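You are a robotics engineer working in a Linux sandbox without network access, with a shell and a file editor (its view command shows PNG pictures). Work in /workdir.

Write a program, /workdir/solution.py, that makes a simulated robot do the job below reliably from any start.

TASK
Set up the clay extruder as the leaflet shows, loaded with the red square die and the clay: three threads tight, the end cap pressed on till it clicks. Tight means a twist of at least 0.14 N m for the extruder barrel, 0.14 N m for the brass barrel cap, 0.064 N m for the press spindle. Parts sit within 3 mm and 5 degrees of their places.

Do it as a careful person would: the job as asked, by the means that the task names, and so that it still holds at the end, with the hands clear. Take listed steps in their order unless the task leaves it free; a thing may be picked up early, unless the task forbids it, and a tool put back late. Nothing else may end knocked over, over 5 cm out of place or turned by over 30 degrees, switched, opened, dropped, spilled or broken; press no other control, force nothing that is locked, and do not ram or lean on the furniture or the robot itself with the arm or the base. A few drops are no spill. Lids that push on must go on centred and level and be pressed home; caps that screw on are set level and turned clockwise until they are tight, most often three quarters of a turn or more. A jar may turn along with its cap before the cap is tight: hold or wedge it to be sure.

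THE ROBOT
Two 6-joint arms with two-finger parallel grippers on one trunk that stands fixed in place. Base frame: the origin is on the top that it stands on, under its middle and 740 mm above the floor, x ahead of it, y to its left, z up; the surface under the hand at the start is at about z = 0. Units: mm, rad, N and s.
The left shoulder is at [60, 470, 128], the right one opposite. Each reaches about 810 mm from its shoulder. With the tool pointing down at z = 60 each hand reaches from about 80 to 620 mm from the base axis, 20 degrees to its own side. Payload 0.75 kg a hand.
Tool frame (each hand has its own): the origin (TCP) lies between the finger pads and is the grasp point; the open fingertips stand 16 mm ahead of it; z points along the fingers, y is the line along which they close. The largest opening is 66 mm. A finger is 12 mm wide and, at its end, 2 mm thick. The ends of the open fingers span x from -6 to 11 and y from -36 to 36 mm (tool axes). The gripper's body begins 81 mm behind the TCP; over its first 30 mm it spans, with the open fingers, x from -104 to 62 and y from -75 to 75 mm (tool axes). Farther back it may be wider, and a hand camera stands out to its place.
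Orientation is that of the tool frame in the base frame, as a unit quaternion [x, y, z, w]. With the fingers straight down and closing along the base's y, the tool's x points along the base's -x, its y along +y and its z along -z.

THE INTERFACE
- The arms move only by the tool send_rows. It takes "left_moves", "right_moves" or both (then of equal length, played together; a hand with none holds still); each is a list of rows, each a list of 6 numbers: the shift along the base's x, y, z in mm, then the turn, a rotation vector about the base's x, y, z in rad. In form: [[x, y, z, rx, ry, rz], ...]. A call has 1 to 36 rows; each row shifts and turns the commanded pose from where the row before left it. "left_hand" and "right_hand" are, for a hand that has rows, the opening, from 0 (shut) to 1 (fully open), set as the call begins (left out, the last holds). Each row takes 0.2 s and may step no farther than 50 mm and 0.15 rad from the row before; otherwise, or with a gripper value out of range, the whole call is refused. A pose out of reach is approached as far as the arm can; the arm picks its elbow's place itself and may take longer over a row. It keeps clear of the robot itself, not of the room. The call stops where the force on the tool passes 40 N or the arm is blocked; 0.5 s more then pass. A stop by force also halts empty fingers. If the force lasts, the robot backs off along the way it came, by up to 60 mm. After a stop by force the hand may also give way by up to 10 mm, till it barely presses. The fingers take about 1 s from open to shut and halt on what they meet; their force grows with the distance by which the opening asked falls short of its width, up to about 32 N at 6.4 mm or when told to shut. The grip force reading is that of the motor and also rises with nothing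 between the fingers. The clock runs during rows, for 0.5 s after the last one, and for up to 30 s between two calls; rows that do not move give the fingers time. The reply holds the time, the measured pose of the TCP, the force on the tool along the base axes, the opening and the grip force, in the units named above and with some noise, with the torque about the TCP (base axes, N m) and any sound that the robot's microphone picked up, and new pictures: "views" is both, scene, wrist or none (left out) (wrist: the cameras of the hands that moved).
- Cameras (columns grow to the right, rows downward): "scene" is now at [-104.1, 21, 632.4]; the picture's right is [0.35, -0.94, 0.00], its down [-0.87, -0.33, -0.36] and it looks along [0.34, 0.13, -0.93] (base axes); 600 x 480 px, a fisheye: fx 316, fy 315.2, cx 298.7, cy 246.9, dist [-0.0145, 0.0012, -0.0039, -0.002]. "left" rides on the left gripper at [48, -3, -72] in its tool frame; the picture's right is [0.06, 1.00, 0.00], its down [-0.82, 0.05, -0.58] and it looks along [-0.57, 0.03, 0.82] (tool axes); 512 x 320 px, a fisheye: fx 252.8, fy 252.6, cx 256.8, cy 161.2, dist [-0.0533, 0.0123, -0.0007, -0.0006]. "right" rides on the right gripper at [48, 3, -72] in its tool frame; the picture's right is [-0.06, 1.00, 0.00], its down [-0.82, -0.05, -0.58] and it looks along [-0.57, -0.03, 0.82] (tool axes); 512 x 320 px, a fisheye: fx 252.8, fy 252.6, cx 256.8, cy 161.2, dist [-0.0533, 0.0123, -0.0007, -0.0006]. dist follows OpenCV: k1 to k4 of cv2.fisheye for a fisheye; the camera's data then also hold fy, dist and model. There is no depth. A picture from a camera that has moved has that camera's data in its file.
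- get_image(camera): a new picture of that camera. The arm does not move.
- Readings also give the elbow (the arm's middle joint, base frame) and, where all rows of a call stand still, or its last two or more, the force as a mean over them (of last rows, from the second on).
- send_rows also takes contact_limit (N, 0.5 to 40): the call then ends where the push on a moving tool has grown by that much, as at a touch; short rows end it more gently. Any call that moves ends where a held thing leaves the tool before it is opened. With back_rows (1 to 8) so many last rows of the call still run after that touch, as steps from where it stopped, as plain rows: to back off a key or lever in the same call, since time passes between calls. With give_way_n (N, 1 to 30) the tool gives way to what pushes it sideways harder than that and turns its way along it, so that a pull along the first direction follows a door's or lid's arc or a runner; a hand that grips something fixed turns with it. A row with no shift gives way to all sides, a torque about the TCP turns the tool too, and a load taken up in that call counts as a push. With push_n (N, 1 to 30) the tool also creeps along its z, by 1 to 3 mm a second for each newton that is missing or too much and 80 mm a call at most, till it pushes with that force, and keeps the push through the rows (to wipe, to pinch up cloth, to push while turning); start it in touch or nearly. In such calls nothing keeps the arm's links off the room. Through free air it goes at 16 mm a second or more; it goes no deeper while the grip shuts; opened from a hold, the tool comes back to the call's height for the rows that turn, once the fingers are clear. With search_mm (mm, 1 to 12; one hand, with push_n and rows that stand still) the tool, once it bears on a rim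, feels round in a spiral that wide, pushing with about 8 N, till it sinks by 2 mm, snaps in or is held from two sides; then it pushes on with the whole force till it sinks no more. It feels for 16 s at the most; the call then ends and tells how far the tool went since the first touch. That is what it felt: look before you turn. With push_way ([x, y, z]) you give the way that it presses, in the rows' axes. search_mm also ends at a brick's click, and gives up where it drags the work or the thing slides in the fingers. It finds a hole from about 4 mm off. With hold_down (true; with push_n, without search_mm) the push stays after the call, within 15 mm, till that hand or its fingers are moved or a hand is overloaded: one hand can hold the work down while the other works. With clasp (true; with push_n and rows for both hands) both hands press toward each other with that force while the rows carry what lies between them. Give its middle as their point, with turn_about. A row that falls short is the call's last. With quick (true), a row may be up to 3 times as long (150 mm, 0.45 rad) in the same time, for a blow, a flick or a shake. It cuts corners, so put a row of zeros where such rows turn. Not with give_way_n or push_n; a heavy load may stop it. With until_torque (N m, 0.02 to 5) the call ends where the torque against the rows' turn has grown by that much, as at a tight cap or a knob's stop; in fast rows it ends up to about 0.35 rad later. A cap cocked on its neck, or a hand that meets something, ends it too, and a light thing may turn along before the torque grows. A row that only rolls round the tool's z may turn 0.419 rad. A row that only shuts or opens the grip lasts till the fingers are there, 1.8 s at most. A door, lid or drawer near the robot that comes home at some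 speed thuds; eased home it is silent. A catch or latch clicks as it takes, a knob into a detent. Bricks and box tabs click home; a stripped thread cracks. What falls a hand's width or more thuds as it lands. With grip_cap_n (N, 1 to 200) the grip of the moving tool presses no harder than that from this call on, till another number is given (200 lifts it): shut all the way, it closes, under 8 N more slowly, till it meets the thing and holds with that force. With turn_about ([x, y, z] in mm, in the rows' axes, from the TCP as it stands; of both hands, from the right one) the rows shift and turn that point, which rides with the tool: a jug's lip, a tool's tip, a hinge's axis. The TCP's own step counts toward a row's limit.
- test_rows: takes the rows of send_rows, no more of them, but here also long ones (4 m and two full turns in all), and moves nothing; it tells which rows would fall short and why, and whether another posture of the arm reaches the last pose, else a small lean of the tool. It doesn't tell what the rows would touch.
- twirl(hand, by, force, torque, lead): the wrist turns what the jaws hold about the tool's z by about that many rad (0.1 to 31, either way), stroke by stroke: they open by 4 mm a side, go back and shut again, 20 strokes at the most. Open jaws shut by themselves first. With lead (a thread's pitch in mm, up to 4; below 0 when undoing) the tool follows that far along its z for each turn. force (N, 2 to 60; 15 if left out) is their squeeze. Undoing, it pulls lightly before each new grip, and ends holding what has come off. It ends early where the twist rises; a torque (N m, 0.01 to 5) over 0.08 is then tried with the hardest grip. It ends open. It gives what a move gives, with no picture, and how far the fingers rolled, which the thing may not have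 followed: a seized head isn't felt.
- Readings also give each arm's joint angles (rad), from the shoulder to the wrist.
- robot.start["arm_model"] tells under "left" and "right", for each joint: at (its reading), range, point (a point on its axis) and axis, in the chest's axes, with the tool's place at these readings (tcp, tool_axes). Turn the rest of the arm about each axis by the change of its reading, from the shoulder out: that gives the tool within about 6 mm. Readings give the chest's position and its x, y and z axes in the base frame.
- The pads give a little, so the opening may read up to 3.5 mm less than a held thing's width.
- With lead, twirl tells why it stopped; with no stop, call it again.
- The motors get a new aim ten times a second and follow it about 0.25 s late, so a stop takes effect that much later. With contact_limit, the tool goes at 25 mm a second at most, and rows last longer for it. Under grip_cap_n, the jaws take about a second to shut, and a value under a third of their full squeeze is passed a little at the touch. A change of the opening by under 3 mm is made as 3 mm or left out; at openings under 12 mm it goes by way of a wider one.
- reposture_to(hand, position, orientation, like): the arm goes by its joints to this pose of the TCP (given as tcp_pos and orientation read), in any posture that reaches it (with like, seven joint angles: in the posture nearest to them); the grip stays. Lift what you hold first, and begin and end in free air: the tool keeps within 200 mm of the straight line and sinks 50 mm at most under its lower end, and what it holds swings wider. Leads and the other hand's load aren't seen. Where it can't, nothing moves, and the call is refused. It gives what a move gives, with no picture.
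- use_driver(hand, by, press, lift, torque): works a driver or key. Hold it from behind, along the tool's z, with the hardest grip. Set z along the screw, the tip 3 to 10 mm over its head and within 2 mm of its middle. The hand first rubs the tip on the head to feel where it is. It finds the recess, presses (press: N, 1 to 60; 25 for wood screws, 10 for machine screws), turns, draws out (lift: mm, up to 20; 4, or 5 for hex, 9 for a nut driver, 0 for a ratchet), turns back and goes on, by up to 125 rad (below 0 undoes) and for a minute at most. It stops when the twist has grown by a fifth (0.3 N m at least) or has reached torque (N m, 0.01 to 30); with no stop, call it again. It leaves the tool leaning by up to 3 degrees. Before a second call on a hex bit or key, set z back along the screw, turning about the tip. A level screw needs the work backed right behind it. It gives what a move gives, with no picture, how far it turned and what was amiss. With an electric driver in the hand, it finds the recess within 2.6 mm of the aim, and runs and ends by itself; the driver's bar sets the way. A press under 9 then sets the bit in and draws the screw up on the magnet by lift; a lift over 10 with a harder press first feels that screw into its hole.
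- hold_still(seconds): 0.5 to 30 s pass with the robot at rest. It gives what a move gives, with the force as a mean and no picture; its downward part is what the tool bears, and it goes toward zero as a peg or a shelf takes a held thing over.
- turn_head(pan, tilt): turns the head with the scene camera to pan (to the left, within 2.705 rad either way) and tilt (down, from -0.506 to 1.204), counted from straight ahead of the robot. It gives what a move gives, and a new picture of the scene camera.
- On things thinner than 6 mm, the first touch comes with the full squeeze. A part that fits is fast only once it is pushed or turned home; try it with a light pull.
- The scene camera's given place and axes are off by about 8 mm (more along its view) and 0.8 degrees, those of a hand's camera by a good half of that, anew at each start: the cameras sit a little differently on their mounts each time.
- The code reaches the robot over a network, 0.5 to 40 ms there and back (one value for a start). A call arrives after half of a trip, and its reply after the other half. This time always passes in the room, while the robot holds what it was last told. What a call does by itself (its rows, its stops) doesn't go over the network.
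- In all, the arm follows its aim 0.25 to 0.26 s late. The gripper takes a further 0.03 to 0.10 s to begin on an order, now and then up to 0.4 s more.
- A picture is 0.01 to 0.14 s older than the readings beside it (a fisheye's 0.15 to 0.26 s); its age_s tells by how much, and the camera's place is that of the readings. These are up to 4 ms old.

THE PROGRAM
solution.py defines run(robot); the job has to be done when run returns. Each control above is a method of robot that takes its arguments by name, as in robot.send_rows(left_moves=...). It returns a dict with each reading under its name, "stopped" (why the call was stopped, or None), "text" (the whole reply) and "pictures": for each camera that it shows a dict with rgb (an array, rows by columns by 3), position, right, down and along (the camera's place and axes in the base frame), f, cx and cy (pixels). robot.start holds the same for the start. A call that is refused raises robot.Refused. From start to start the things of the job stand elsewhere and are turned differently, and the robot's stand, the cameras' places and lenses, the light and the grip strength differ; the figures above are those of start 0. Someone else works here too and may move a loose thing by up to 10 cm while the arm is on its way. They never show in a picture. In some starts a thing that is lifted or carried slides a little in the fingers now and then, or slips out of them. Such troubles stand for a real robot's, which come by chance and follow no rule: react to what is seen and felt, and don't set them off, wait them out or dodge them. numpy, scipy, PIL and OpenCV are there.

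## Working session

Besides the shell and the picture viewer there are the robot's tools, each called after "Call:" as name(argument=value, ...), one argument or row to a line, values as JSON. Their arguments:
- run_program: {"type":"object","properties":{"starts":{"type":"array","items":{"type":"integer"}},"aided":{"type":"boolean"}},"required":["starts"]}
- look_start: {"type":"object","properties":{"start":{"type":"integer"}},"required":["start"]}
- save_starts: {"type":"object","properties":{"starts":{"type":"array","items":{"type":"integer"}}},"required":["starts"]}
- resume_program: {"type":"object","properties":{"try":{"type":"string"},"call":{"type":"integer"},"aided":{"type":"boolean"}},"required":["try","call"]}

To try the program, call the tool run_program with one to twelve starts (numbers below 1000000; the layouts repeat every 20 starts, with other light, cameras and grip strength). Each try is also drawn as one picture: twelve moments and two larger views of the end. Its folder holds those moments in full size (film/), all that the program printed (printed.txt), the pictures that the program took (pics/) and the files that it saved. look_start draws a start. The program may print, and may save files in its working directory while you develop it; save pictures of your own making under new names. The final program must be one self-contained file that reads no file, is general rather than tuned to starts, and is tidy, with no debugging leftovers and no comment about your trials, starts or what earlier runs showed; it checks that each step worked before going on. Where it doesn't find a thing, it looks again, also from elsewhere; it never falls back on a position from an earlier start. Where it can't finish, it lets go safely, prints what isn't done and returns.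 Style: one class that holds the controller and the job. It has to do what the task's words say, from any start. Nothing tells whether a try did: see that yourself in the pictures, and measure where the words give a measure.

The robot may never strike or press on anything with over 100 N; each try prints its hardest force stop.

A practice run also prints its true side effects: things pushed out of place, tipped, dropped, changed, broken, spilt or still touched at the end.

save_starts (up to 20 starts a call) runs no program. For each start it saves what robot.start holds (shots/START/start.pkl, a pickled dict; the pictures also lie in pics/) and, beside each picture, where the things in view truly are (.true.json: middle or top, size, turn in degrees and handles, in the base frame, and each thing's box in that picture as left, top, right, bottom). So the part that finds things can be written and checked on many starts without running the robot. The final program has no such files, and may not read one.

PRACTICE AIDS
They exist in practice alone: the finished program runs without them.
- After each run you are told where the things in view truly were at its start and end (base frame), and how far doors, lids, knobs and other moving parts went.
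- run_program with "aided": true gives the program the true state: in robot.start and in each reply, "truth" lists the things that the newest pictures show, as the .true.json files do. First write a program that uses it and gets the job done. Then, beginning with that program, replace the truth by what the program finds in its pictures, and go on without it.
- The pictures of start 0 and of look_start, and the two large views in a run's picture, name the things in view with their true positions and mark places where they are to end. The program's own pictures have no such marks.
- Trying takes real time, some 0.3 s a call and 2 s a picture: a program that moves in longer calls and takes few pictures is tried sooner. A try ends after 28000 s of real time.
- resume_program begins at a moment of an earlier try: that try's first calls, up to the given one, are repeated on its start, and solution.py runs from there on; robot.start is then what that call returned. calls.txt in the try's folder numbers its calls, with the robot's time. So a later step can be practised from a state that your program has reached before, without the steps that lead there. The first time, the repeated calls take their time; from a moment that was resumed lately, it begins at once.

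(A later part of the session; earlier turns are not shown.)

```bash
cd /workdir/work; cat src/00_geometry.py src/10_shapes.py src/20_things.py
```

```text
"""Sets up the clay extruder as its leaflet shows.

The head camera finds the stand and the parts. Each hand then calibrates itself on the stand, picks a
part under its own camera, measures how the part lies in the fingers and fits it with a gentle push.
Units are mm, rad, N and s; a pose is a 4 x 4 matrix.
"""
from types import SimpleNamespace as Record

import cv2
import numpy as np
from numpy.linalg import norm
from scipy.spatial.transform import Rotation

TURN = 2 * np.pi
UP = np.array([0.0, 0.0, 1.0])


# ---------------------------------------------------------------- poses

def pose(place=(0, 0, 0), turn=np.eye(3)):
    place, turn = np.asarray(place, float), np.asarray(turn, float)
    result = np.zeros(np.broadcast_shapes(place.shape[:-1], turn.shape[:-2]) + (4, 4))
    result[..., :3, :3], result[..., :3, 3], result[..., 3, 3] = turn, place, 1
    return result


def about(axis, angle):
    """The rotation (or many of them) about axis 0, 1 or 2."""
    angle = np.asarray(angle, float)
    i, j = (axis + 1) % 3, (axis + 2) % 3
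    result = np.zeros(angle.shape + (3, 3))
    result[..., axis, axis] = 1
    result[..., i, i] = result[..., j, j] = np.cos(angle)
    result[..., j, i], result[..., i, j] = np.sin(angle), -np.sin(angle)
    return result


def standing(x=0.0, y=0.0, z=0.0, yaw=0.0):
    return pose((x, y, z), about(2, yaw))


def yaw_of(frame):
    return np.arctan2(frame[1, 0] - frame[0, 1], frame[0, 0] + frame[1, 1])


def grounded(frame):
    return standing(*frame[:2, 3], 0, yaw_of(frame))


def inv(frame):
    return np.linalg.inv(frame)


def apply(frame, points):
    return np.asarray(points, float) @ frame[:3, :3].T + frame[:3, 3]


def twist(step):
    """The pose of a shift and a rotation vector."""
    return pose(step[:3], cv2.Rodrigues(np.array(step[3:6], float))[0])


def untwist(frame):
    return np.r_[frame[:3, 3], Rotation.from_matrix(frame[:3, :3]).as_rotvec()]


def row_between(before, after):
    """The shift and the turn, both along the base's axes, from one pose to another."""
    return untwist(pose(after[:3, 3] - before[:3, 3], after[:3, :3] @ before[:3, :3].T))


def wrap(angle, period=TURN):
    return (angle + period / 2) % period - period / 2


def lattice(*axes):
    return np.stack(np.meshgrid(*axes), -1).reshape(-1, len(axes))


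def span(reach, step):
    count = int(reach / step)
    return np.arange(-count, count + 1) * float(step)


# ---------------------------------------------------------------- shapes

def tube(outer, low, high, inner=0.0):
    return Record(kind='tube', outer=outer, inner=inner, low=low, high=high)


def prism(corners, low, high, sharp=True):
    return Record(kind='prism', corners=np.array(corners, float), low=low, high=high, sharp=sharp)


def box(x0, x1, y0, y1, low, high):
    return prism([(x0, y0), (x1, y0), (x1, y1), (x0, y1)], low, high)


def mark(corners, height):
    """A closed line on a level face, such as the edge of a hole."""
    return Record(kind='mark', corners=np.array(corners, float), low=height, high=height, sharp=False)


def ngon(count, radius, phase=0.0, middle=(0, 0)):
    angles = phase + np.arange(count) * TURN / count
    return np.c_[radius * np.cos(angles), radius * np.sin(angles)] + middle


def rounded(half_length, half_width, radius):
    """The corners of an oblong whose own corners are rounded."""
    arc = ngon(8, radius)[:3] + (half_length - radius, half_width - radius)
    half = np.vstack([arc, arc[::-1] * (-1, 1)])
    return np.vstack([half, -half])


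def lifted(solids, height, yaw=0.0):
    result = [Record(**{**vars(s), 'low': s.low + height, 'high': s.high + height}) for s in solids]
    for solid in result:
        if solid.kind != 'tube':
            solid.corners = solid.corners @ about(2, yaw)[:2, :2].T
    return result


def outline(solids, eye, step):
    """Points along the edges and contours that the eye may see, with their directions."""
    points, ways = [], []

    def shares(length):
        count = max(2, int(length / step))
        return (np.arange(count) + 0.5) / count

    def line(start, end):
        way = np.subtract(end, start)
        if norm(way) > 0.5:
            share = shares(norm(way))
            points.append(start + share[:, None] * way)
            ways.append(np.tile(way / norm(way), (len(share), 1)))

    for solid in solids:
        heights = {solid.low, solid.high}
        if solid.kind == 'tube':
            for radius in {solid.inner, solid.outer} - {0}:
                angles = shares(TURN * radius) * TURN
                for z in heights:
                    points.append(np.c_[radius * np.cos(angles), radius * np.sin(angles), np.full(len(angles), z)])
                    ways.append(np.c_[-np.sin(angles), np.cos(angles), 0 * angles])
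            half = np.arccos(solid.outer / max(norm(eye[:2]), solid.outer))
            for angle in np.arctan2(eye[1], eye[0]) + np.array([-half, half]):
                foot = solid.outer * np.array([np.cos(angle), np.sin(angle)])
                line(np.r_[foot, solid.low], np.r_[foot, solid.high])
        else:
            for start, end in zip(solid.corners, np.roll(solid.corners, -1, 0)):
                if solid.sharp:
                    line(np.r_[start, solid.low], np.r_[start, solid.high])
                for z in heights:
                    line(np.r_[start, z], np.r_[end, z])
    return np.vstack(points), np.vstack(ways)


def sides(corners):
    """Outward normals and offsets of a polygon's sides."""
    along = np.roll(corners, -1, 0) - corners
    normals = np.c_[along[:, 1], -along[:, 0]] / norm(along, axis=1)[:, None]
    return normals, (corners * normals).sum(1)


def hidden(solids, points, eye):
    """Tells for each point whether a solid lies between it and the eye."""
    ray = eye - points
    length = norm(ray, axis=1)
    ray = ray / length[:, None] + 1e-9
    result = np.zeros(len(points), bool)
    for solid in solids:
        if solid.kind == 'mark':
            continue
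        ends = (np.array([[solid.low + 0.02], [solid.high - 0.02]]) - points[:, 2]) / ray[:, 2]
        first, last = np.maximum(ends.min(0), 0), np.minimum(ends.max(0), length)
        if solid.kind == 'tube':
            flat = (ray[:, :2] ** 2).sum(1)
            nearest = -(points[:, :2] * ray[:, :2]).sum(1) / flat
            inside = 0
            for radius, sign in ((solid.outer - 0.05, 1), (solid.inner + 0.05, -1)):
                half = np.sqrt(np.maximum(nearest ** 2 + (radius ** 2 - (points[:, :2] ** 2).sum(1)) / flat, 0))
                inside += sign * np.maximum(np.minimum(last, nearest + half) - np.maximum(first, nearest - half), 0)
        else:
            normals, offsets = sides(solid.corners)
            rate = ray[:, :2] @ normals.T + 1e-12
            cross = (offsets - 0.05 - points[:, :2] @ normals.T) / rate
            inside = (np.minimum(last, np.where(rate > 0, cross, np.inf).min(1))
                      - np.maximum(first, np.where(rate < 0, cross, -np.inf).max(1)))
        result |= inside > 0.3
    return result


def distance(solids, points):
    """How far each point lies outside the solids; tubes count as full."""
    result = np.full(points.shape[:-1], np.inf)
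    for solid in solids:
        if solid.kind == 'mark':
            continue
        if solid.kind == 'tube':
            level = np.hypot(points[..., 0], points[..., 1]) - solid.outer
        else:
            normals, offsets = sides(solid.corners)
            level = (points[..., :2] @ normals.T - offsets).max(-1)
        upright = np.maximum(solid.low - points[..., 2], points[..., 2] - solid.high)
        outside = np.hypot(np.maximum(level, 0), np.maximum(upright, 0))
        result = np.minimum(result, outside + np.minimum(np.maximum(level, upright), 0))
    return result


# ---------------------------------------------------------------- the things

def kind(solids, patch, colour, spread, folds=0):
    """A thing as it stands on the table.

    patch is the solid that shows its colour: brightness, red and blue as logarithms against the table.
    folds is its rotational symmetry (0: round).
    """
    return Record(solids=solids, patch=patch, colour=np.array(colour), spread=np.array(spread), folds=folds,
                  height=max(solid.high for solid in solids))


STAND = ([box(-110.2, 59.2, -61.6, 61.6, 0, 8), box(-25.4, 23.8, 27.5, 37.7, 8, 50),
          box(-25.4, 23.8, -37.7, -27.5, 8, 50), tube(41, 50, 60, 12.8), tube(22.8, 60, 68, 18.7)]
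         + [prism(ngon(6, 6, TURN / 12, middle), 8, 11.8) for middle in lattice((-96.1, 46.2), (-49.2, 49.2))])
TRAY = [prism(rounded(65, 25, 5), 0, 18, sharp=False), mark(rounded(62.5, 22.5, 3), 18)]
DIE = tube(17.75, 0, 18)
WHEEL = [prism(ngon(16, np.tile([25.7, 28.8], 8)), 0, 14), mark(ngon(6, 6.05, TURN / 4), 14)]
SPINDLE = [tube(5.1, 0, 50), tube(10.7, 50, 65.3), prism(ngon(6, 5.6), 65.3, 79.5), tube(3.4, 79.5, 89)]
BLOCK = box(-30, 30, -30, 30, 0, 32)
SPINDLE_IN_BLOCK = 6.0
LEAFLET_LEAN = np.arctan2(145, 265)
LEAFLET_FACE = pose((-86, 0, 0), about(1, LEAFLET_LEAN - TURN / 4))
LEAFLET_SHEET = box(0, 302, -210, 210, -1, 0)
LEAFLET_GROUND = box(-95, 600, -225, 225, -1, 300)

KINDS = {
    'stand': kind(STAND, STAND[0], (-0.36, -0.44, -0.02), (0.3, 0.16, 0.12), folds=1),
    'tray': kind(TRAY, TRAY[0], (0.4, -0.05, 0.11), (0.16, 0.07, 0.08), folds=2),
    'block': kind([BLOCK], BLOCK, (0.1, 0.13, -0.19), (0.25, 0.06, 0.08), folds=4),
    'cap': kind([tube(28.8, 0, 14.7), tube(15.7, 14.7, 36, 5.3)], tube(28, 0, 15),
                (-0.35, 0.17, -0.62), (0.3, 0.09, 0.17)),
    'wheel': kind(WHEEL, tube(27, 0, 14), (-0.72, -0.05, 0.14), (0.22, 0.07, 0.09), folds=2),
    'barrel': kind([tube(27.7, 0, 10.2, 18.2), tube(23.15, 10.2, 88, 18.2)], tube(17.5, 88, 88),
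                   (-0.72, -0.04, 0.11), (0.3, 0.07, 0.09)),
    'clay': kind([tube(17.5, 0, 49)], tube(17.5, 0, 49), (-0.15, 0.37, -0.09), (0.25, 0.08, 0.07)),
    'die': kind([DIE, mark(ngon(4, 9), 18)], DIE, (-0.17, 0.65, 0.04), (0.27, 0.16, 0.07), folds=4),
    'round die': kind([DIE], DIE, (-0.15, -0.28, 0.45), (0.27, 0.11, 0.14)),
    'triangle die': kind([DIE], DIE, (0.0, 0.1, -0.58), (0.25, 0.07, 0.16)),
    'piston': kind([tube(18.1, 0, 12), tube(6.5, 12, 32)], tube(18.1, 0, 12), (0.36, -0.05, 0.11), (0.2, 0.07, 0.08)),
    'end cap': kind([tube(10, 0, 13.5), mark(ngon(20, 8), 15.5)], tube(10, 0, 14),
                    (-0.11, 0.51, -0.17), (0.25, 0.11, 0.07)),
    'spindle': kind(SPINDLE, SPINDLE[1], (-0.2, -0.04, 0.1), (0.35, 0.06, 0.07), folds=6),
}


def on_table(name, doubt):
    """How doubtful the pose of a thing is that stands on the table within about so many mm."""
    return doubt, doubt, 0.2, 0.002, 0.002, 0.1 if KINDS[name].folds else 1e-4


def on_extruder(name):
    """How doubtful the pose of a part is that has been set on the extruder."""
    if name == 'tray':
        return 4, 2, 0.3, 0.005, 0.005, 0.04
    return 0.5, 0.5, 3, 0.02, 0.02, 0.1 if KINDS[name].folds else 1e-4


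def breadth(name):
    """How far a thing reaches from its axis."""
    return norm(outline(KINDS[name].solids, UP, 16)[0][:, :2], axis=1).max()


def step_of(tips, width, force, touch, rest, seat, ways=0, behind=0.0, pitch=0.0, twist_needed=0.0):
    """How a part is gripped and fitted.

    tips: height of the fingertips above its foot; ways: the number of ways round to grip it (0: any);
    behind: how far behind its middle it is gripped. The heights of its foot on the extruder: touch, where it
    can first bear on a rim; rest, where the hand sets it down; seat, where it ends.
    """
    return Record(tips=tips, width=width, force=force, touch=touch, rest=rest, seat=seat, ways=ways, behind=behind,
                  pitch=pitch, twist_needed=twist_needed)


STEPS = {
    'tray': step_of(10.5, 50, 25, 8, 8, 8, ways=2, behind=32),
    'die': step_of(10, 35.5, 20, 68, 61.5, 60),
    'barrel': step_of(60, 46.3, 32, 68, 66, 60, pitch=2, twist_needed=0.14),
    'clay': step_of(36, 35, 5, 148, 114, 78),
    'piston': step_of(15, 13, 20, 148, 133, 128),
    'cap': step_of(19, 31.4, 32, 148, 145, 139, pitch=2, twist_needed=0.14),
    'spindle': step_of(51, 21.4, 32, 175, 174, 162, pitch=3, twist_needed=0.064),
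    'wheel': step_of(2.5, 56, 20, 251, 228, 228, ways=8),
    'end cap': step_of(3, 19.6, 25, 251, 244.5, 242.5),
}
TILTS = (0.0, 0.13, 0.26, 0.39, 0.52)
TRAY_SEAT, TRAY_SLIDE = -32.6, 82.0
TRAY_LANE = [box(-195, -100, -42, 42, 0, 100)]
TABLE = [box(-2000, 2000, -2000, 2000, -100, 0)]
TABLE_POINTS = lattice(np.arange(40, 480, 8), np.arange(-440, 440, 8), [0])
EXACT = (0.15, 0.15, 0.15, 0.001, 0.001, 0.001)
FASTENED = ('barrel', 'cap', 'spindle', 'end cap')
FREE_TWIST = 0.06


def resting(name, yaw=0.0):
    """Where the hand sets a part down, in the stand's axes, for one turn or many."""
    return pose((TRAY_SEAT * (name == 'tray'), 0, STEPS[name].rest), about(2, yaw))


def entering(name, yaw=0.0):
    """Where a part's fitting begins."""
    return pose(((TRAY_SEAT - TRAY_SLIDE) * (name == 'tray'), 0, STEPS[name].touch + 6), about(2, yaw))


def headroom(name):
    """How far over its grasp the hand clears a part."""
    return KINDS[name].height - STEPS[name].tips + 10
```

```bash
cd /workdir/work; cat src/30_vision.py src/40_arm.py
```

```text
# ---------------------------------------------------------------- pictures

def make_view(picture):
    """A picture as brightness, red and blue in logarithms, with its lens and a mask of what is of no use."""
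    logs = np.log(cv2.GaussianBlur(picture['rgb'].astype(np.float32), (0, 0), 0.7) + 20)
    height, width = logs.shape[:2]
    rows, columns = np.mgrid[:height, :width]
    mask = np.hypot(columns - width / 2, rows - height / 2) > picture['f']
    mask[:3] = mask[-3:] = mask[:, :3] = mask[:, -3:] = True
    left, _, right = np.linalg.svd(np.c_[picture['right'], picture['down'], picture['along']])
    return Record(tones=np.dstack([logs.mean(2), logs[..., 0] - logs[..., 1], logs[..., 2] - logs[..., 1]]),
                  focal=np.array([picture['f'], picture['fy']]), middle=np.array([picture['cx'], picture['cy']]),
                  bend=picture['dist'], mask=mask.astype(np.uint8), given=pose(picture['position'], left @ right),
                  flows={}, table=None)


def project(view, points):
    """Pixels of points that are given in the fisheye's own axes."""
    radius = np.hypot(points[..., 0], points[..., 1]) + 1e-9
    angle = np.minimum(np.arctan2(radius, points[..., 2]), 1.5)
    scale = angle * np.polyval(np.r_[view.bend[::-1], 1], angle ** 2) / radius
    return view.middle + view.focal * points[..., :2] * scale[..., None]


def read_at(image, pixels, outside=0):
    """The image's values at a table (rows by columns by 2) of pixels."""
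    return cv2.remap(image, pixels.astype(np.float32), None, cv2.INTER_LINEAR, borderValue=outside)


def silhouette(view, frame, solids):
    """The pixels that the solids cover; frame is their pose in the camera's axes."""
    image = np.zeros_like(view.mask)
    for solid in solids:
        points = apply(frame, outline([solid], inv(frame)[:3, 3], 4)[0])
        if (points[:, 2] > 0).sum() > 2:
            pixels = project(view, points[points[:, 2] > 0])
            cv2.fillConvexPoly(image, cv2.convexHull(pixels.round().astype(np.int32)), 1)
    return image


def grown(image, pixels):
    return cv2.dilate(image, cv2.getStructuringElement(cv2.MORPH_ELLIPSE, (2 * pixels + 1,) * 2))


def table_tones(view):
    """What the bare table would look like at each pixel, with its light and shade."""
    if view.table is None:
        pixels = project(view, apply(inv(view.camera(view.eye.state)), TABLE_POINTS))[None]
        usual = np.median(read_at(view.tones, pixels)[read_at(view.mask, pixels, 1) == 0], 0)
        apart = view.tones - usual
        bare = ((norm(apart[..., 1:], axis=2) < 0.05) & (view.mask == 0)).astype(np.float32)
        shade, weight = (cv2.GaussianBlur(image, (0, 0), 25) for image in (bare * apart[..., 0], bare))
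        view.table = usual + (shade / (weight + 0.02))[..., None] * (1, 0, 0)
    return view.table


def likeness(view, thing):
    """How well each pixel has the thing's colour, from 0 to 1."""
    apart = (((view.tones - table_tones(view) - thing.colour) / thing.spread) ** 2).sum(2)
    return ((view.mask == 0) / (1 + (apart / 4.5) ** 3)).astype(np.float32)


def colour_score(view, frame, thing):
    """The share of the thing's colour inside its patch, less that around the thing."""
    like, free = likeness(view, thing), view.mask == 0
    patch = silhouette(view, frame, [thing.patch]) > 0
    whole = silhouette(view, frame, thing.solids)
    around = (grown(whole, 5) > grown(whole, 1)) & free
    if (patch & free).sum() < max(10, 0.3 * patch.sum()) or not around.any():
        return 0.0
    return like[patch & free].mean() - like[around].mean()


def edges_of(view, frame, solids, step, blockers=()):
    """The visible edge points of solids: their places, pixels, normals in the picture and weights.

    Solids that are given as a pair of arrays are ready points and directions.
    Blockers are pairs of solids and their pose in the camera's axes.
    """
    if isinstance(solids, tuple):
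        points, ways = solids
        keep = np.ones(len(points), bool)
    else:
        points, ways = outline(solids, inv(frame)[:3, 3], step)
        keep = ~hidden(solids, points, inv(frame)[:3, 3])
    for others, where in blockers:
        keep &= ~hidden(others, apply(inv(where) @ frame, points), inv(where)[:3, 3])
    pixels = project(view, apply(frame, points))
    along = (project(view, apply(frame, points + 0.1 * ways)) - pixels) * 10 * step
    length = norm(along, axis=1) + 1e-9
    keep &= read_at(view.mask, pixels[None], 1)[0] == 0
    normals = np.c_[-along[:, 1], along[:, 0]] / length[:, None]
    return points[keep], pixels[keep], normals[keep], np.minimum(length[keep] / 4, 1)


def flow(view, blur):
    """The blurred field of edge directions, as doubled angles."""
    if blur not in view.flows:
        dx, dy = (cv2.Sobel(view.tones, cv2.CV_32F, *order) / 8 for order in ((1, 0), (0, 1)))
        xx, xy, yy = (dx * dx).sum(2), (dx * dy).sum(2), (dy * dy).sum(2)
        strength = np.sqrt(xx + yy) + 1e-6
        gain = (view.mask == 0) / strength / (strength + 0.04)
        view.flows[blur] = cv2.GaussianBlur(np.dstack([(xx - yy) * gain, 2 * xy * gain]), (0, 0), blur)
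    return view.flows[blur]


def shift_scores(view, frame, solids, shifts, blur, blockers=()):
    """How well the solids' edges lie on the picture's, for each shift along their own axes."""
    points, _, normals, weights = edges_of(view, frame, solids, 4, blockers)
    if len(points) < 5:
        return np.zeros(len(shifts))
    doubled = np.c_[normals[:, 0] ** 2 - normals[:, 1] ** 2, 2 * normals.prod(1)] * weights[:, None] / weights.sum()
    return np.concatenate([
        np.einsum('spk,pk->s', read_at(flow(view, blur), project(view, apply(frame, points + some[:, None]))), doubled)
        for some in np.array_split(shifts, 1 + len(shifts) // 500)])


def best_shift(view, solids, place, mean, cov, blur, blockers):
    """Shifts the solids, as far as the covariance allows, onto the picture's edges. Gives the score and the state."""
    frame, moves = place(mean), slopes(place, mean)[:3]
    eye, spread = inv(frame)[:3, 3], moves @ cov @ moves.T
    step = 1.2 * blur * max(norm(eye), 60) / view.focal[0]
    axes = np.linalg.svd(eye[None])[2]
    reaches = 3 * np.sqrt(np.diag(axes @ spread @ axes.T))
    shifts = lattice(span(reaches[0], 2.5 * step), span(reaches[1], step), span(reaches[2], step)) @ axes
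    unlikely = np.einsum('si,ij,sj->s', shifts, np.linalg.inv(spread + step ** 2 / 4 * np.eye(3)), shifts)
    shifts, unlikely = shifts[unlikely < 10], unlikely[unlikely < 10]
    scores = shift_scores(view, frame, solids, shifts, blur, blockers) * (1 - 0.015 * unlikely)
    shift = np.linalg.solve(spread + step ** 2 / 12 * np.eye(3), shifts[scores.argmax()])
    return scores.max(), mean + cov @ moves.T @ shift


def nearest_edges(view, pixels, normals, reach):
    """For each pixel the offset along its normal to the likeliest edge, and that edge's strength."""
    offsets = np.arange(-reach - 1.5, reach + 1.6, 0.5)
    line = pixels[:, None] + offsets[:, None] * normals[:, None]
    aside = 1.5 * np.c_[normals[:, 1], -normals[:, 0]][:, None]
    profile = sum(cv2.remap(view.tones, (line + side * aside).astype(np.float32), None, cv2.INTER_CUBIC,
                            borderMode=cv2.BORDER_REPLICATE) for side in (-1, 0, 1)) / 3
    slope = norm(profile[:, 4:] - profile[:, :-4], axis=2) / 2
    before, here, after, offsets = slope[:, :-2], slope[:, 1:-1], slope[:, 2:], offsets[3:-3]
    merit = ((here >= before) & (here > after) & (read_at(view.mask, line[:, 3:-3], 1) == 0)) * np.minimum(here, 0.08)
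    merit = merit * np.exp(-0.5 * (offsets / (0.6 * reach)) ** 2)
    best = np.arange(len(pixels)), merit.argmax(1)
    fraction = 0.25 * (before - after)[best] / np.minimum((before - 2 * here + after)[best], -1e-9)
    found = merit[best] > 0
    return np.where(found, offsets[best[1]] + fraction, 0), np.where(found, here[best], 0)


def slopes(place, state):
    """The twist of the pose place(state) per unit of each number of the state."""
    back = inv(place(state))
    steps = np.array([back @ place(state + step) - np.eye(4) for step in 1e-5 * np.eye(len(state))]) / 1e-5
    return np.vstack([steps[:, :3, 3].T, steps[:, 2, 1], steps[:, 0, 2], steps[:, 1, 0]])


def refine(view, solids, place, mean, cov, state, reaches, blockers):
    """Draws the solids' edges to the nearest of the picture's, which are sought within each reach (pixels) in turn."""
    prior = np.linalg.inv(cov)
    for reach in reaches:
        frame = place(state)
        points, pixels, normals, weights = edges_of(view, frame, solids, 2, blockers)
        if weights.sum() < 4:
            return Record(state=mean, cov=cov, found=0.0, merit=0.0)
        offsets, strength = nearest_edges(view, pixels, normals, reach)
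        rates = np.stack([((project(view, apply(frame @ twist(step), points)) - pixels) * normals).sum(1) / 1e-5
                          for step in 1e-5 * np.eye(6)], 1) @ slopes(place, state)
        trust = weights * np.clip((strength - 0.012) / 0.04, 0, 1) * min(2, 120 / weights.sum())
        step = np.zeros(len(state))
        for _ in range(4):
            pull = rates.T * trust / (1 + ((rates @ step - offsets) / (0.25 * reach)) ** 2) ** 1.5
            step = np.linalg.solve(pull @ rates + prior, pull @ offsets - prior @ (state - mean))
        state = state + step
    miss = rates @ step - offsets
    match = np.minimum(strength / 0.05, 1) * np.exp(-2 * miss ** 2)
    telling = weights * np.sqrt((rates @ np.linalg.inv(rates.T * weights @ rates + prior) * rates).sum(1)) ** LEV
    return Record(state=state, cov=np.linalg.inv(pull @ rates + prior),
                  found=np.average((abs(miss) < 1) & (strength > 0.02), weights=weights),
                  merit=np.average(match, weights=telling) - 0.002 * (state - mean) @ prior @ (state - mean))


def fit(view, solids, place, mean, cov, reaches, blockers=()):
    """Fits the solids' edges to the picture. place(state) is their pose in the camera's axes.

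    The state has a Gaussian prior. A coarse search, over shifts and the most doubtful turn, gives the starts.
    The result holds the new state, its covariance, the share of edges found and a merit to compare fits by.
    """
    turns = slopes(place, mean)[3:]
    sizes, axes = np.linalg.eigh(turns @ cov @ turns.T)
    lever = cov @ turns.T @ axes[:, -1] / sizes[-1]
    angles = span(1.6 * np.sqrt(sizes[-1]), 0.045)
    rest = cov - np.outer(lever, lever) * max(sizes[-1] - 0.025 ** 2, 0)
    starts = sorted((best_shift(view, solids, place, mean + angle * lever, rest, reaches[0] / 3, blockers)
                     for angle in angles), key=lambda start: -start[0])
    results = [refine(view, solids, place, mean, cov, state, reaches, blockers) for _, state in starts[:TOP]]
    if AGAIN:
        best = max(results, key=lambda result: result.merit)
        state = best_shift(view, solids, place, best.state, rest / 4, 0.8, blockers)[1]
        results.append(refine(view, solids, place, mean, cov, state, (2, 2), blockers))
    return max(results, key=lambda result: result.merit)


LEV, TOP, AGAIN = 1, 3, 1


def colour_peaks(view, thing, leaflet, count):
    """Standing poses where the thing's footprint best covers its colour, clear of the leaflet's pictures."""
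    cell, patch = 2.5, thing.patch
    xs, ys = np.arange(-130, 620, cell), np.arange(-580, 580, cell)
    ground = np.dstack([*np.meshgrid(xs, ys), np.full((len(ys), len(xs)), 0.3 * patch.low + 0.7 * patch.high)])
    chart = read_at(likeness(view, thing), project(view, apply(inv(view.camera(view.eye.state)), ground)))
    chart[distance([LEAFLET_GROUND], apply(inv(leaflet), ground)) < 0] = 0
    size = patch.outer if patch.kind == 'tube' else norm(patch.corners, axis=1).max()
    cells = np.dstack(np.meshgrid(span(size + 12, cell), span(size + 12, cell), [(patch.low + patch.high) / 2]))
    yaws = [0.0] if patch.kind == 'tube' else span(min(np.pi / thing.folds, TURN / 4), TURN / 36)
    scores = []
    for yaw in yaws:
        gap = distance([patch], cells @ about(2, yaw))
        inside, around = gap <= 0, (gap > 4) & (gap < 11)
        scores.append(cv2.filter2D(chart, -1, inside / inside.sum() - 0.5 * around / around.sum()))
    best, which = np.max(scores, 0), np.argmax(scores, 0)
    peaks = []
    while len(peaks) < count and best.max() > 0.12:
        row, column = np.unravel_index(best.argmax(), best.shape)
        peaks.append(standing(xs[column], ys[row], 0, yaws[which[row, column]]))
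        cv2.circle(best, (int(column), int(row)), int(max(size, 20) / cell), 0, -1)
    return peaks


# ---------------------------------------------------------------- the arms

UPPER_ARM, FOREARM, HAND = 306.0, 300.0, 200.0
LINK_TO_TOOL = about(1, TURN / 4)
DOWN = about(1, np.pi)
JOINT_RANGE = np.array([[-2.9, 0.2, -2.7, -1.3, 0.35, -2.9], [2.9, 2.2, -0.36, 1.3, 2.1, 2.9]])
FULL_OPENING = 66.0
PINCH = np.array([2.5, 0.0, 10.0])
STIFFNESS = np.array([43, 265, 227, 10.4, 37, 10.4])
STILL = [0.0] * 6
WRIST_HOP = np.array([0, 0, 0, 0.007, 0.007, 0])
LOCAL_ERROR = np.array([0.7, 0.7, 0.7, 0.005, 0.005, 0.005])

# Straight edges of a finger in tool axes, y from its inner face: start, end and number of points.
FINGER_EDGES = [((7.77, 0.40, 17.21), (0.89, 0.12, 16.38), 6), ((-1.40, 0.29, 13.87), (-25.03, 6.99, -53.56), 30),
                ((9.56, 1.18, 15.81), (16.96, 18.34, -22.02), 24), ((8.59, 4.27, -28.0), (11.18, 5.85, -42.09), 10),
                ((12.45, 6.10, -44.36), (20.41, 7.02, -52.84), 8)]
FINGER_OUTLINE = np.array([(9.25, 0.46, 17.39), (-0.59, 0.06, 16.2), (-27.74, 7.76, -61.31), (-27.74, 60, -61.31),
                           (33, 60, -45), (30, 20, -45), (19.53, 24.3, -35.16)])

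# Balls (x, y, z, radius) that fill a finger and the rest of the hand.
FINGER_BALLS = np.array([(0.5, 1.3, 15.5, 1.3), (4.5, 1.3, 15.5, 1.3), (8.3, 1.3, 15.8, 1.3), (0, 3, 8, 3),
                         (8, 3, 8, 3), (-2, 5.5, -3, 5), (8, 5.5, -3, 5), (-5, 10, -18, 8), (8, 10, -18, 8),
                         (-9, 15, -37, 11), (9, 15, -37, 11), (-14, 20, -60, 15), (12, 20, -60, 15)])
HAND_BALLS = np.array([(x, y, -103, 24) for x in (-12, 12) for y in (-55, -28, 0, 28, 55)]
                      + [(52, 0, -80, 18), (-50, 0, -115, 32), (-80, 0, -120, 34), (0, 0, -150, 45), (0, 0, -200, 45)])


def forward(shoulder, joints):
    """The tool's pose and the elbow's place for one posture or many."""
    turn = about(2, joints[..., 0]) @ about(1, -joints[..., 1])
    elbow = shoulder + UPPER_ARM * turn[..., 0]
    turn = turn @ about(1, -joints[..., 2])
    wrist = elbow + FOREARM * turn[..., 0]
    turn = turn @ about(0, joints[..., 3]) @ about(1, joints[..., 4]) @ about(0, joints[..., 5])
    return pose(wrist + HAND * turn[..., 0], turn @ LINK_TO_TOOL), elbow


def inverse(shoulder, tools):
    """The postures for tool poses; out of reach, the arm is given as stretched."""
    wrist = tools[..., :3, 3] - HAND * tools[..., :3, 2] - shoulder
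    bend = np.arccos(np.clip(((wrist ** 2).sum(-1) - UPPER_ARM ** 2 - FOREARM ** 2) / (2 * UPPER_ARM * FOREARM), -1, 1))
    swing = np.arctan2(wrist[..., 1], wrist[..., 0])
    rise = (np.arctan2(wrist[..., 2], norm(wrist[..., :2], axis=-1))
            + np.arctan2(FOREARM * np.sin(bend), UPPER_ARM + FOREARM * np.cos(bend)))
    rest = about(1, rise - bend) @ about(2, -swing) @ tools[..., :3, :3] @ LINK_TO_TOOL.T
    return np.stack([swing, rise, -bend, np.arctan2(rest[..., 1, 0], -rest[..., 2, 0]),
                     np.arccos(np.clip(rest[..., 0, 0], -1, 1)), np.arctan2(rest[..., 0, 1], rest[..., 0, 2])], -1)


def within_range(joints, margin=0.0):
    return ((joints > JOINT_RANGE[0] + margin) & (joints < JOINT_RANGE[1] - margin)).all(-1)


def awkwardness(joints):
    """What a posture costs: a stretched elbow and a twisted wrist are avoided."""
    cost = (4 * np.maximum(joints[..., 2] + 0.75, 0) + 0.5 * joints[..., 3] ** 2 + 0.12 * joints[..., 5] ** 2
            + np.maximum(abs(joints[..., 5]) - 2.3, 0))
    return np.where(within_range(joints, 0.04), cost, np.inf)


def lead(joints, way):
    """By how much the command has to lead each joint, for its sag and for its friction in the way that it moves."""
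    upper, fore = np.cos(joints[1]), np.cos(joints[1] + joints[2])
    sag = np.array([0, 13.5 * upper + 6.5 * fore, 9.5 * fore, 0, 0, 0])
    return (sag + way * np.array([1.8, 9.5 * upper + 7 * fore, 5.0, 2.4, 1.6, 2.0])) / 1000


def pointing(azimuth, tilt):
    """The tool's turn with the camera behind it as seen along the azimuth and the fingers tilted ahead."""
    return about(2, azimuth) @ about(1, -np.asarray(tilt)) @ DOWN


def grasp_of(step, azimuth, tilt):
    """The tool's pose in a part's axes, for one azimuth or many."""
    height = step.tips + 7.4 * np.cos(tilt) + 6.8 * np.sin(tilt)
    return pose(turn=about(2, azimuth)) @ pose((-step.behind, 0, height), pointing(0, tilt)) @ pose(-PINCH)


def raised(frames, height):
    return pose(height * UP) @ frames


def both_fingers(points, opening):
    one = np.array(points, float)
    one[:, 1] += opening / 2
    other = one.copy()
    other[:, 1] *= -1
    return np.vstack([one, other])


def finger_edges(opening):
    points = np.vstack([np.linspace(*edge) for edge in FINGER_EDGES])
    ways = np.vstack([np.tile(np.subtract(end, start), (count, 1)) for start, end, count in FINGER_EDGES])
    return both_fingers(points, opening), both_fingers(ways / norm(ways, axis=1)[:, None], 0)


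def finger_mask(view, mount, opening):
    image = np.zeros_like(view.mask)
    rim = np.vstack(np.linspace(FINGER_OUTLINE, np.roll(FINGER_OUTLINE, -1, 0), 8, axis=1))
    for finger in np.split(both_fingers(rim, opening), 2):
        cv2.fillPoly(image, [project(view, apply(inv(mount), finger)).round().astype(np.int32)], 1)
    return grown(image, 3)


def nominal_mount(side):
    """The hand camera's pose in tool axes as drawn; side is 1 on the left and -1 on the right."""
    along = np.array([-0.573, 0.035 * side, 0.819])
    right = np.array([0.06 * side, 0.998, 0.0])
    right -= along * (right @ along)
    turn = np.c_[right, np.cross(along, right), along]
    return pose((48, -3 * side, -71), turn / norm(turn, axis=0))
```

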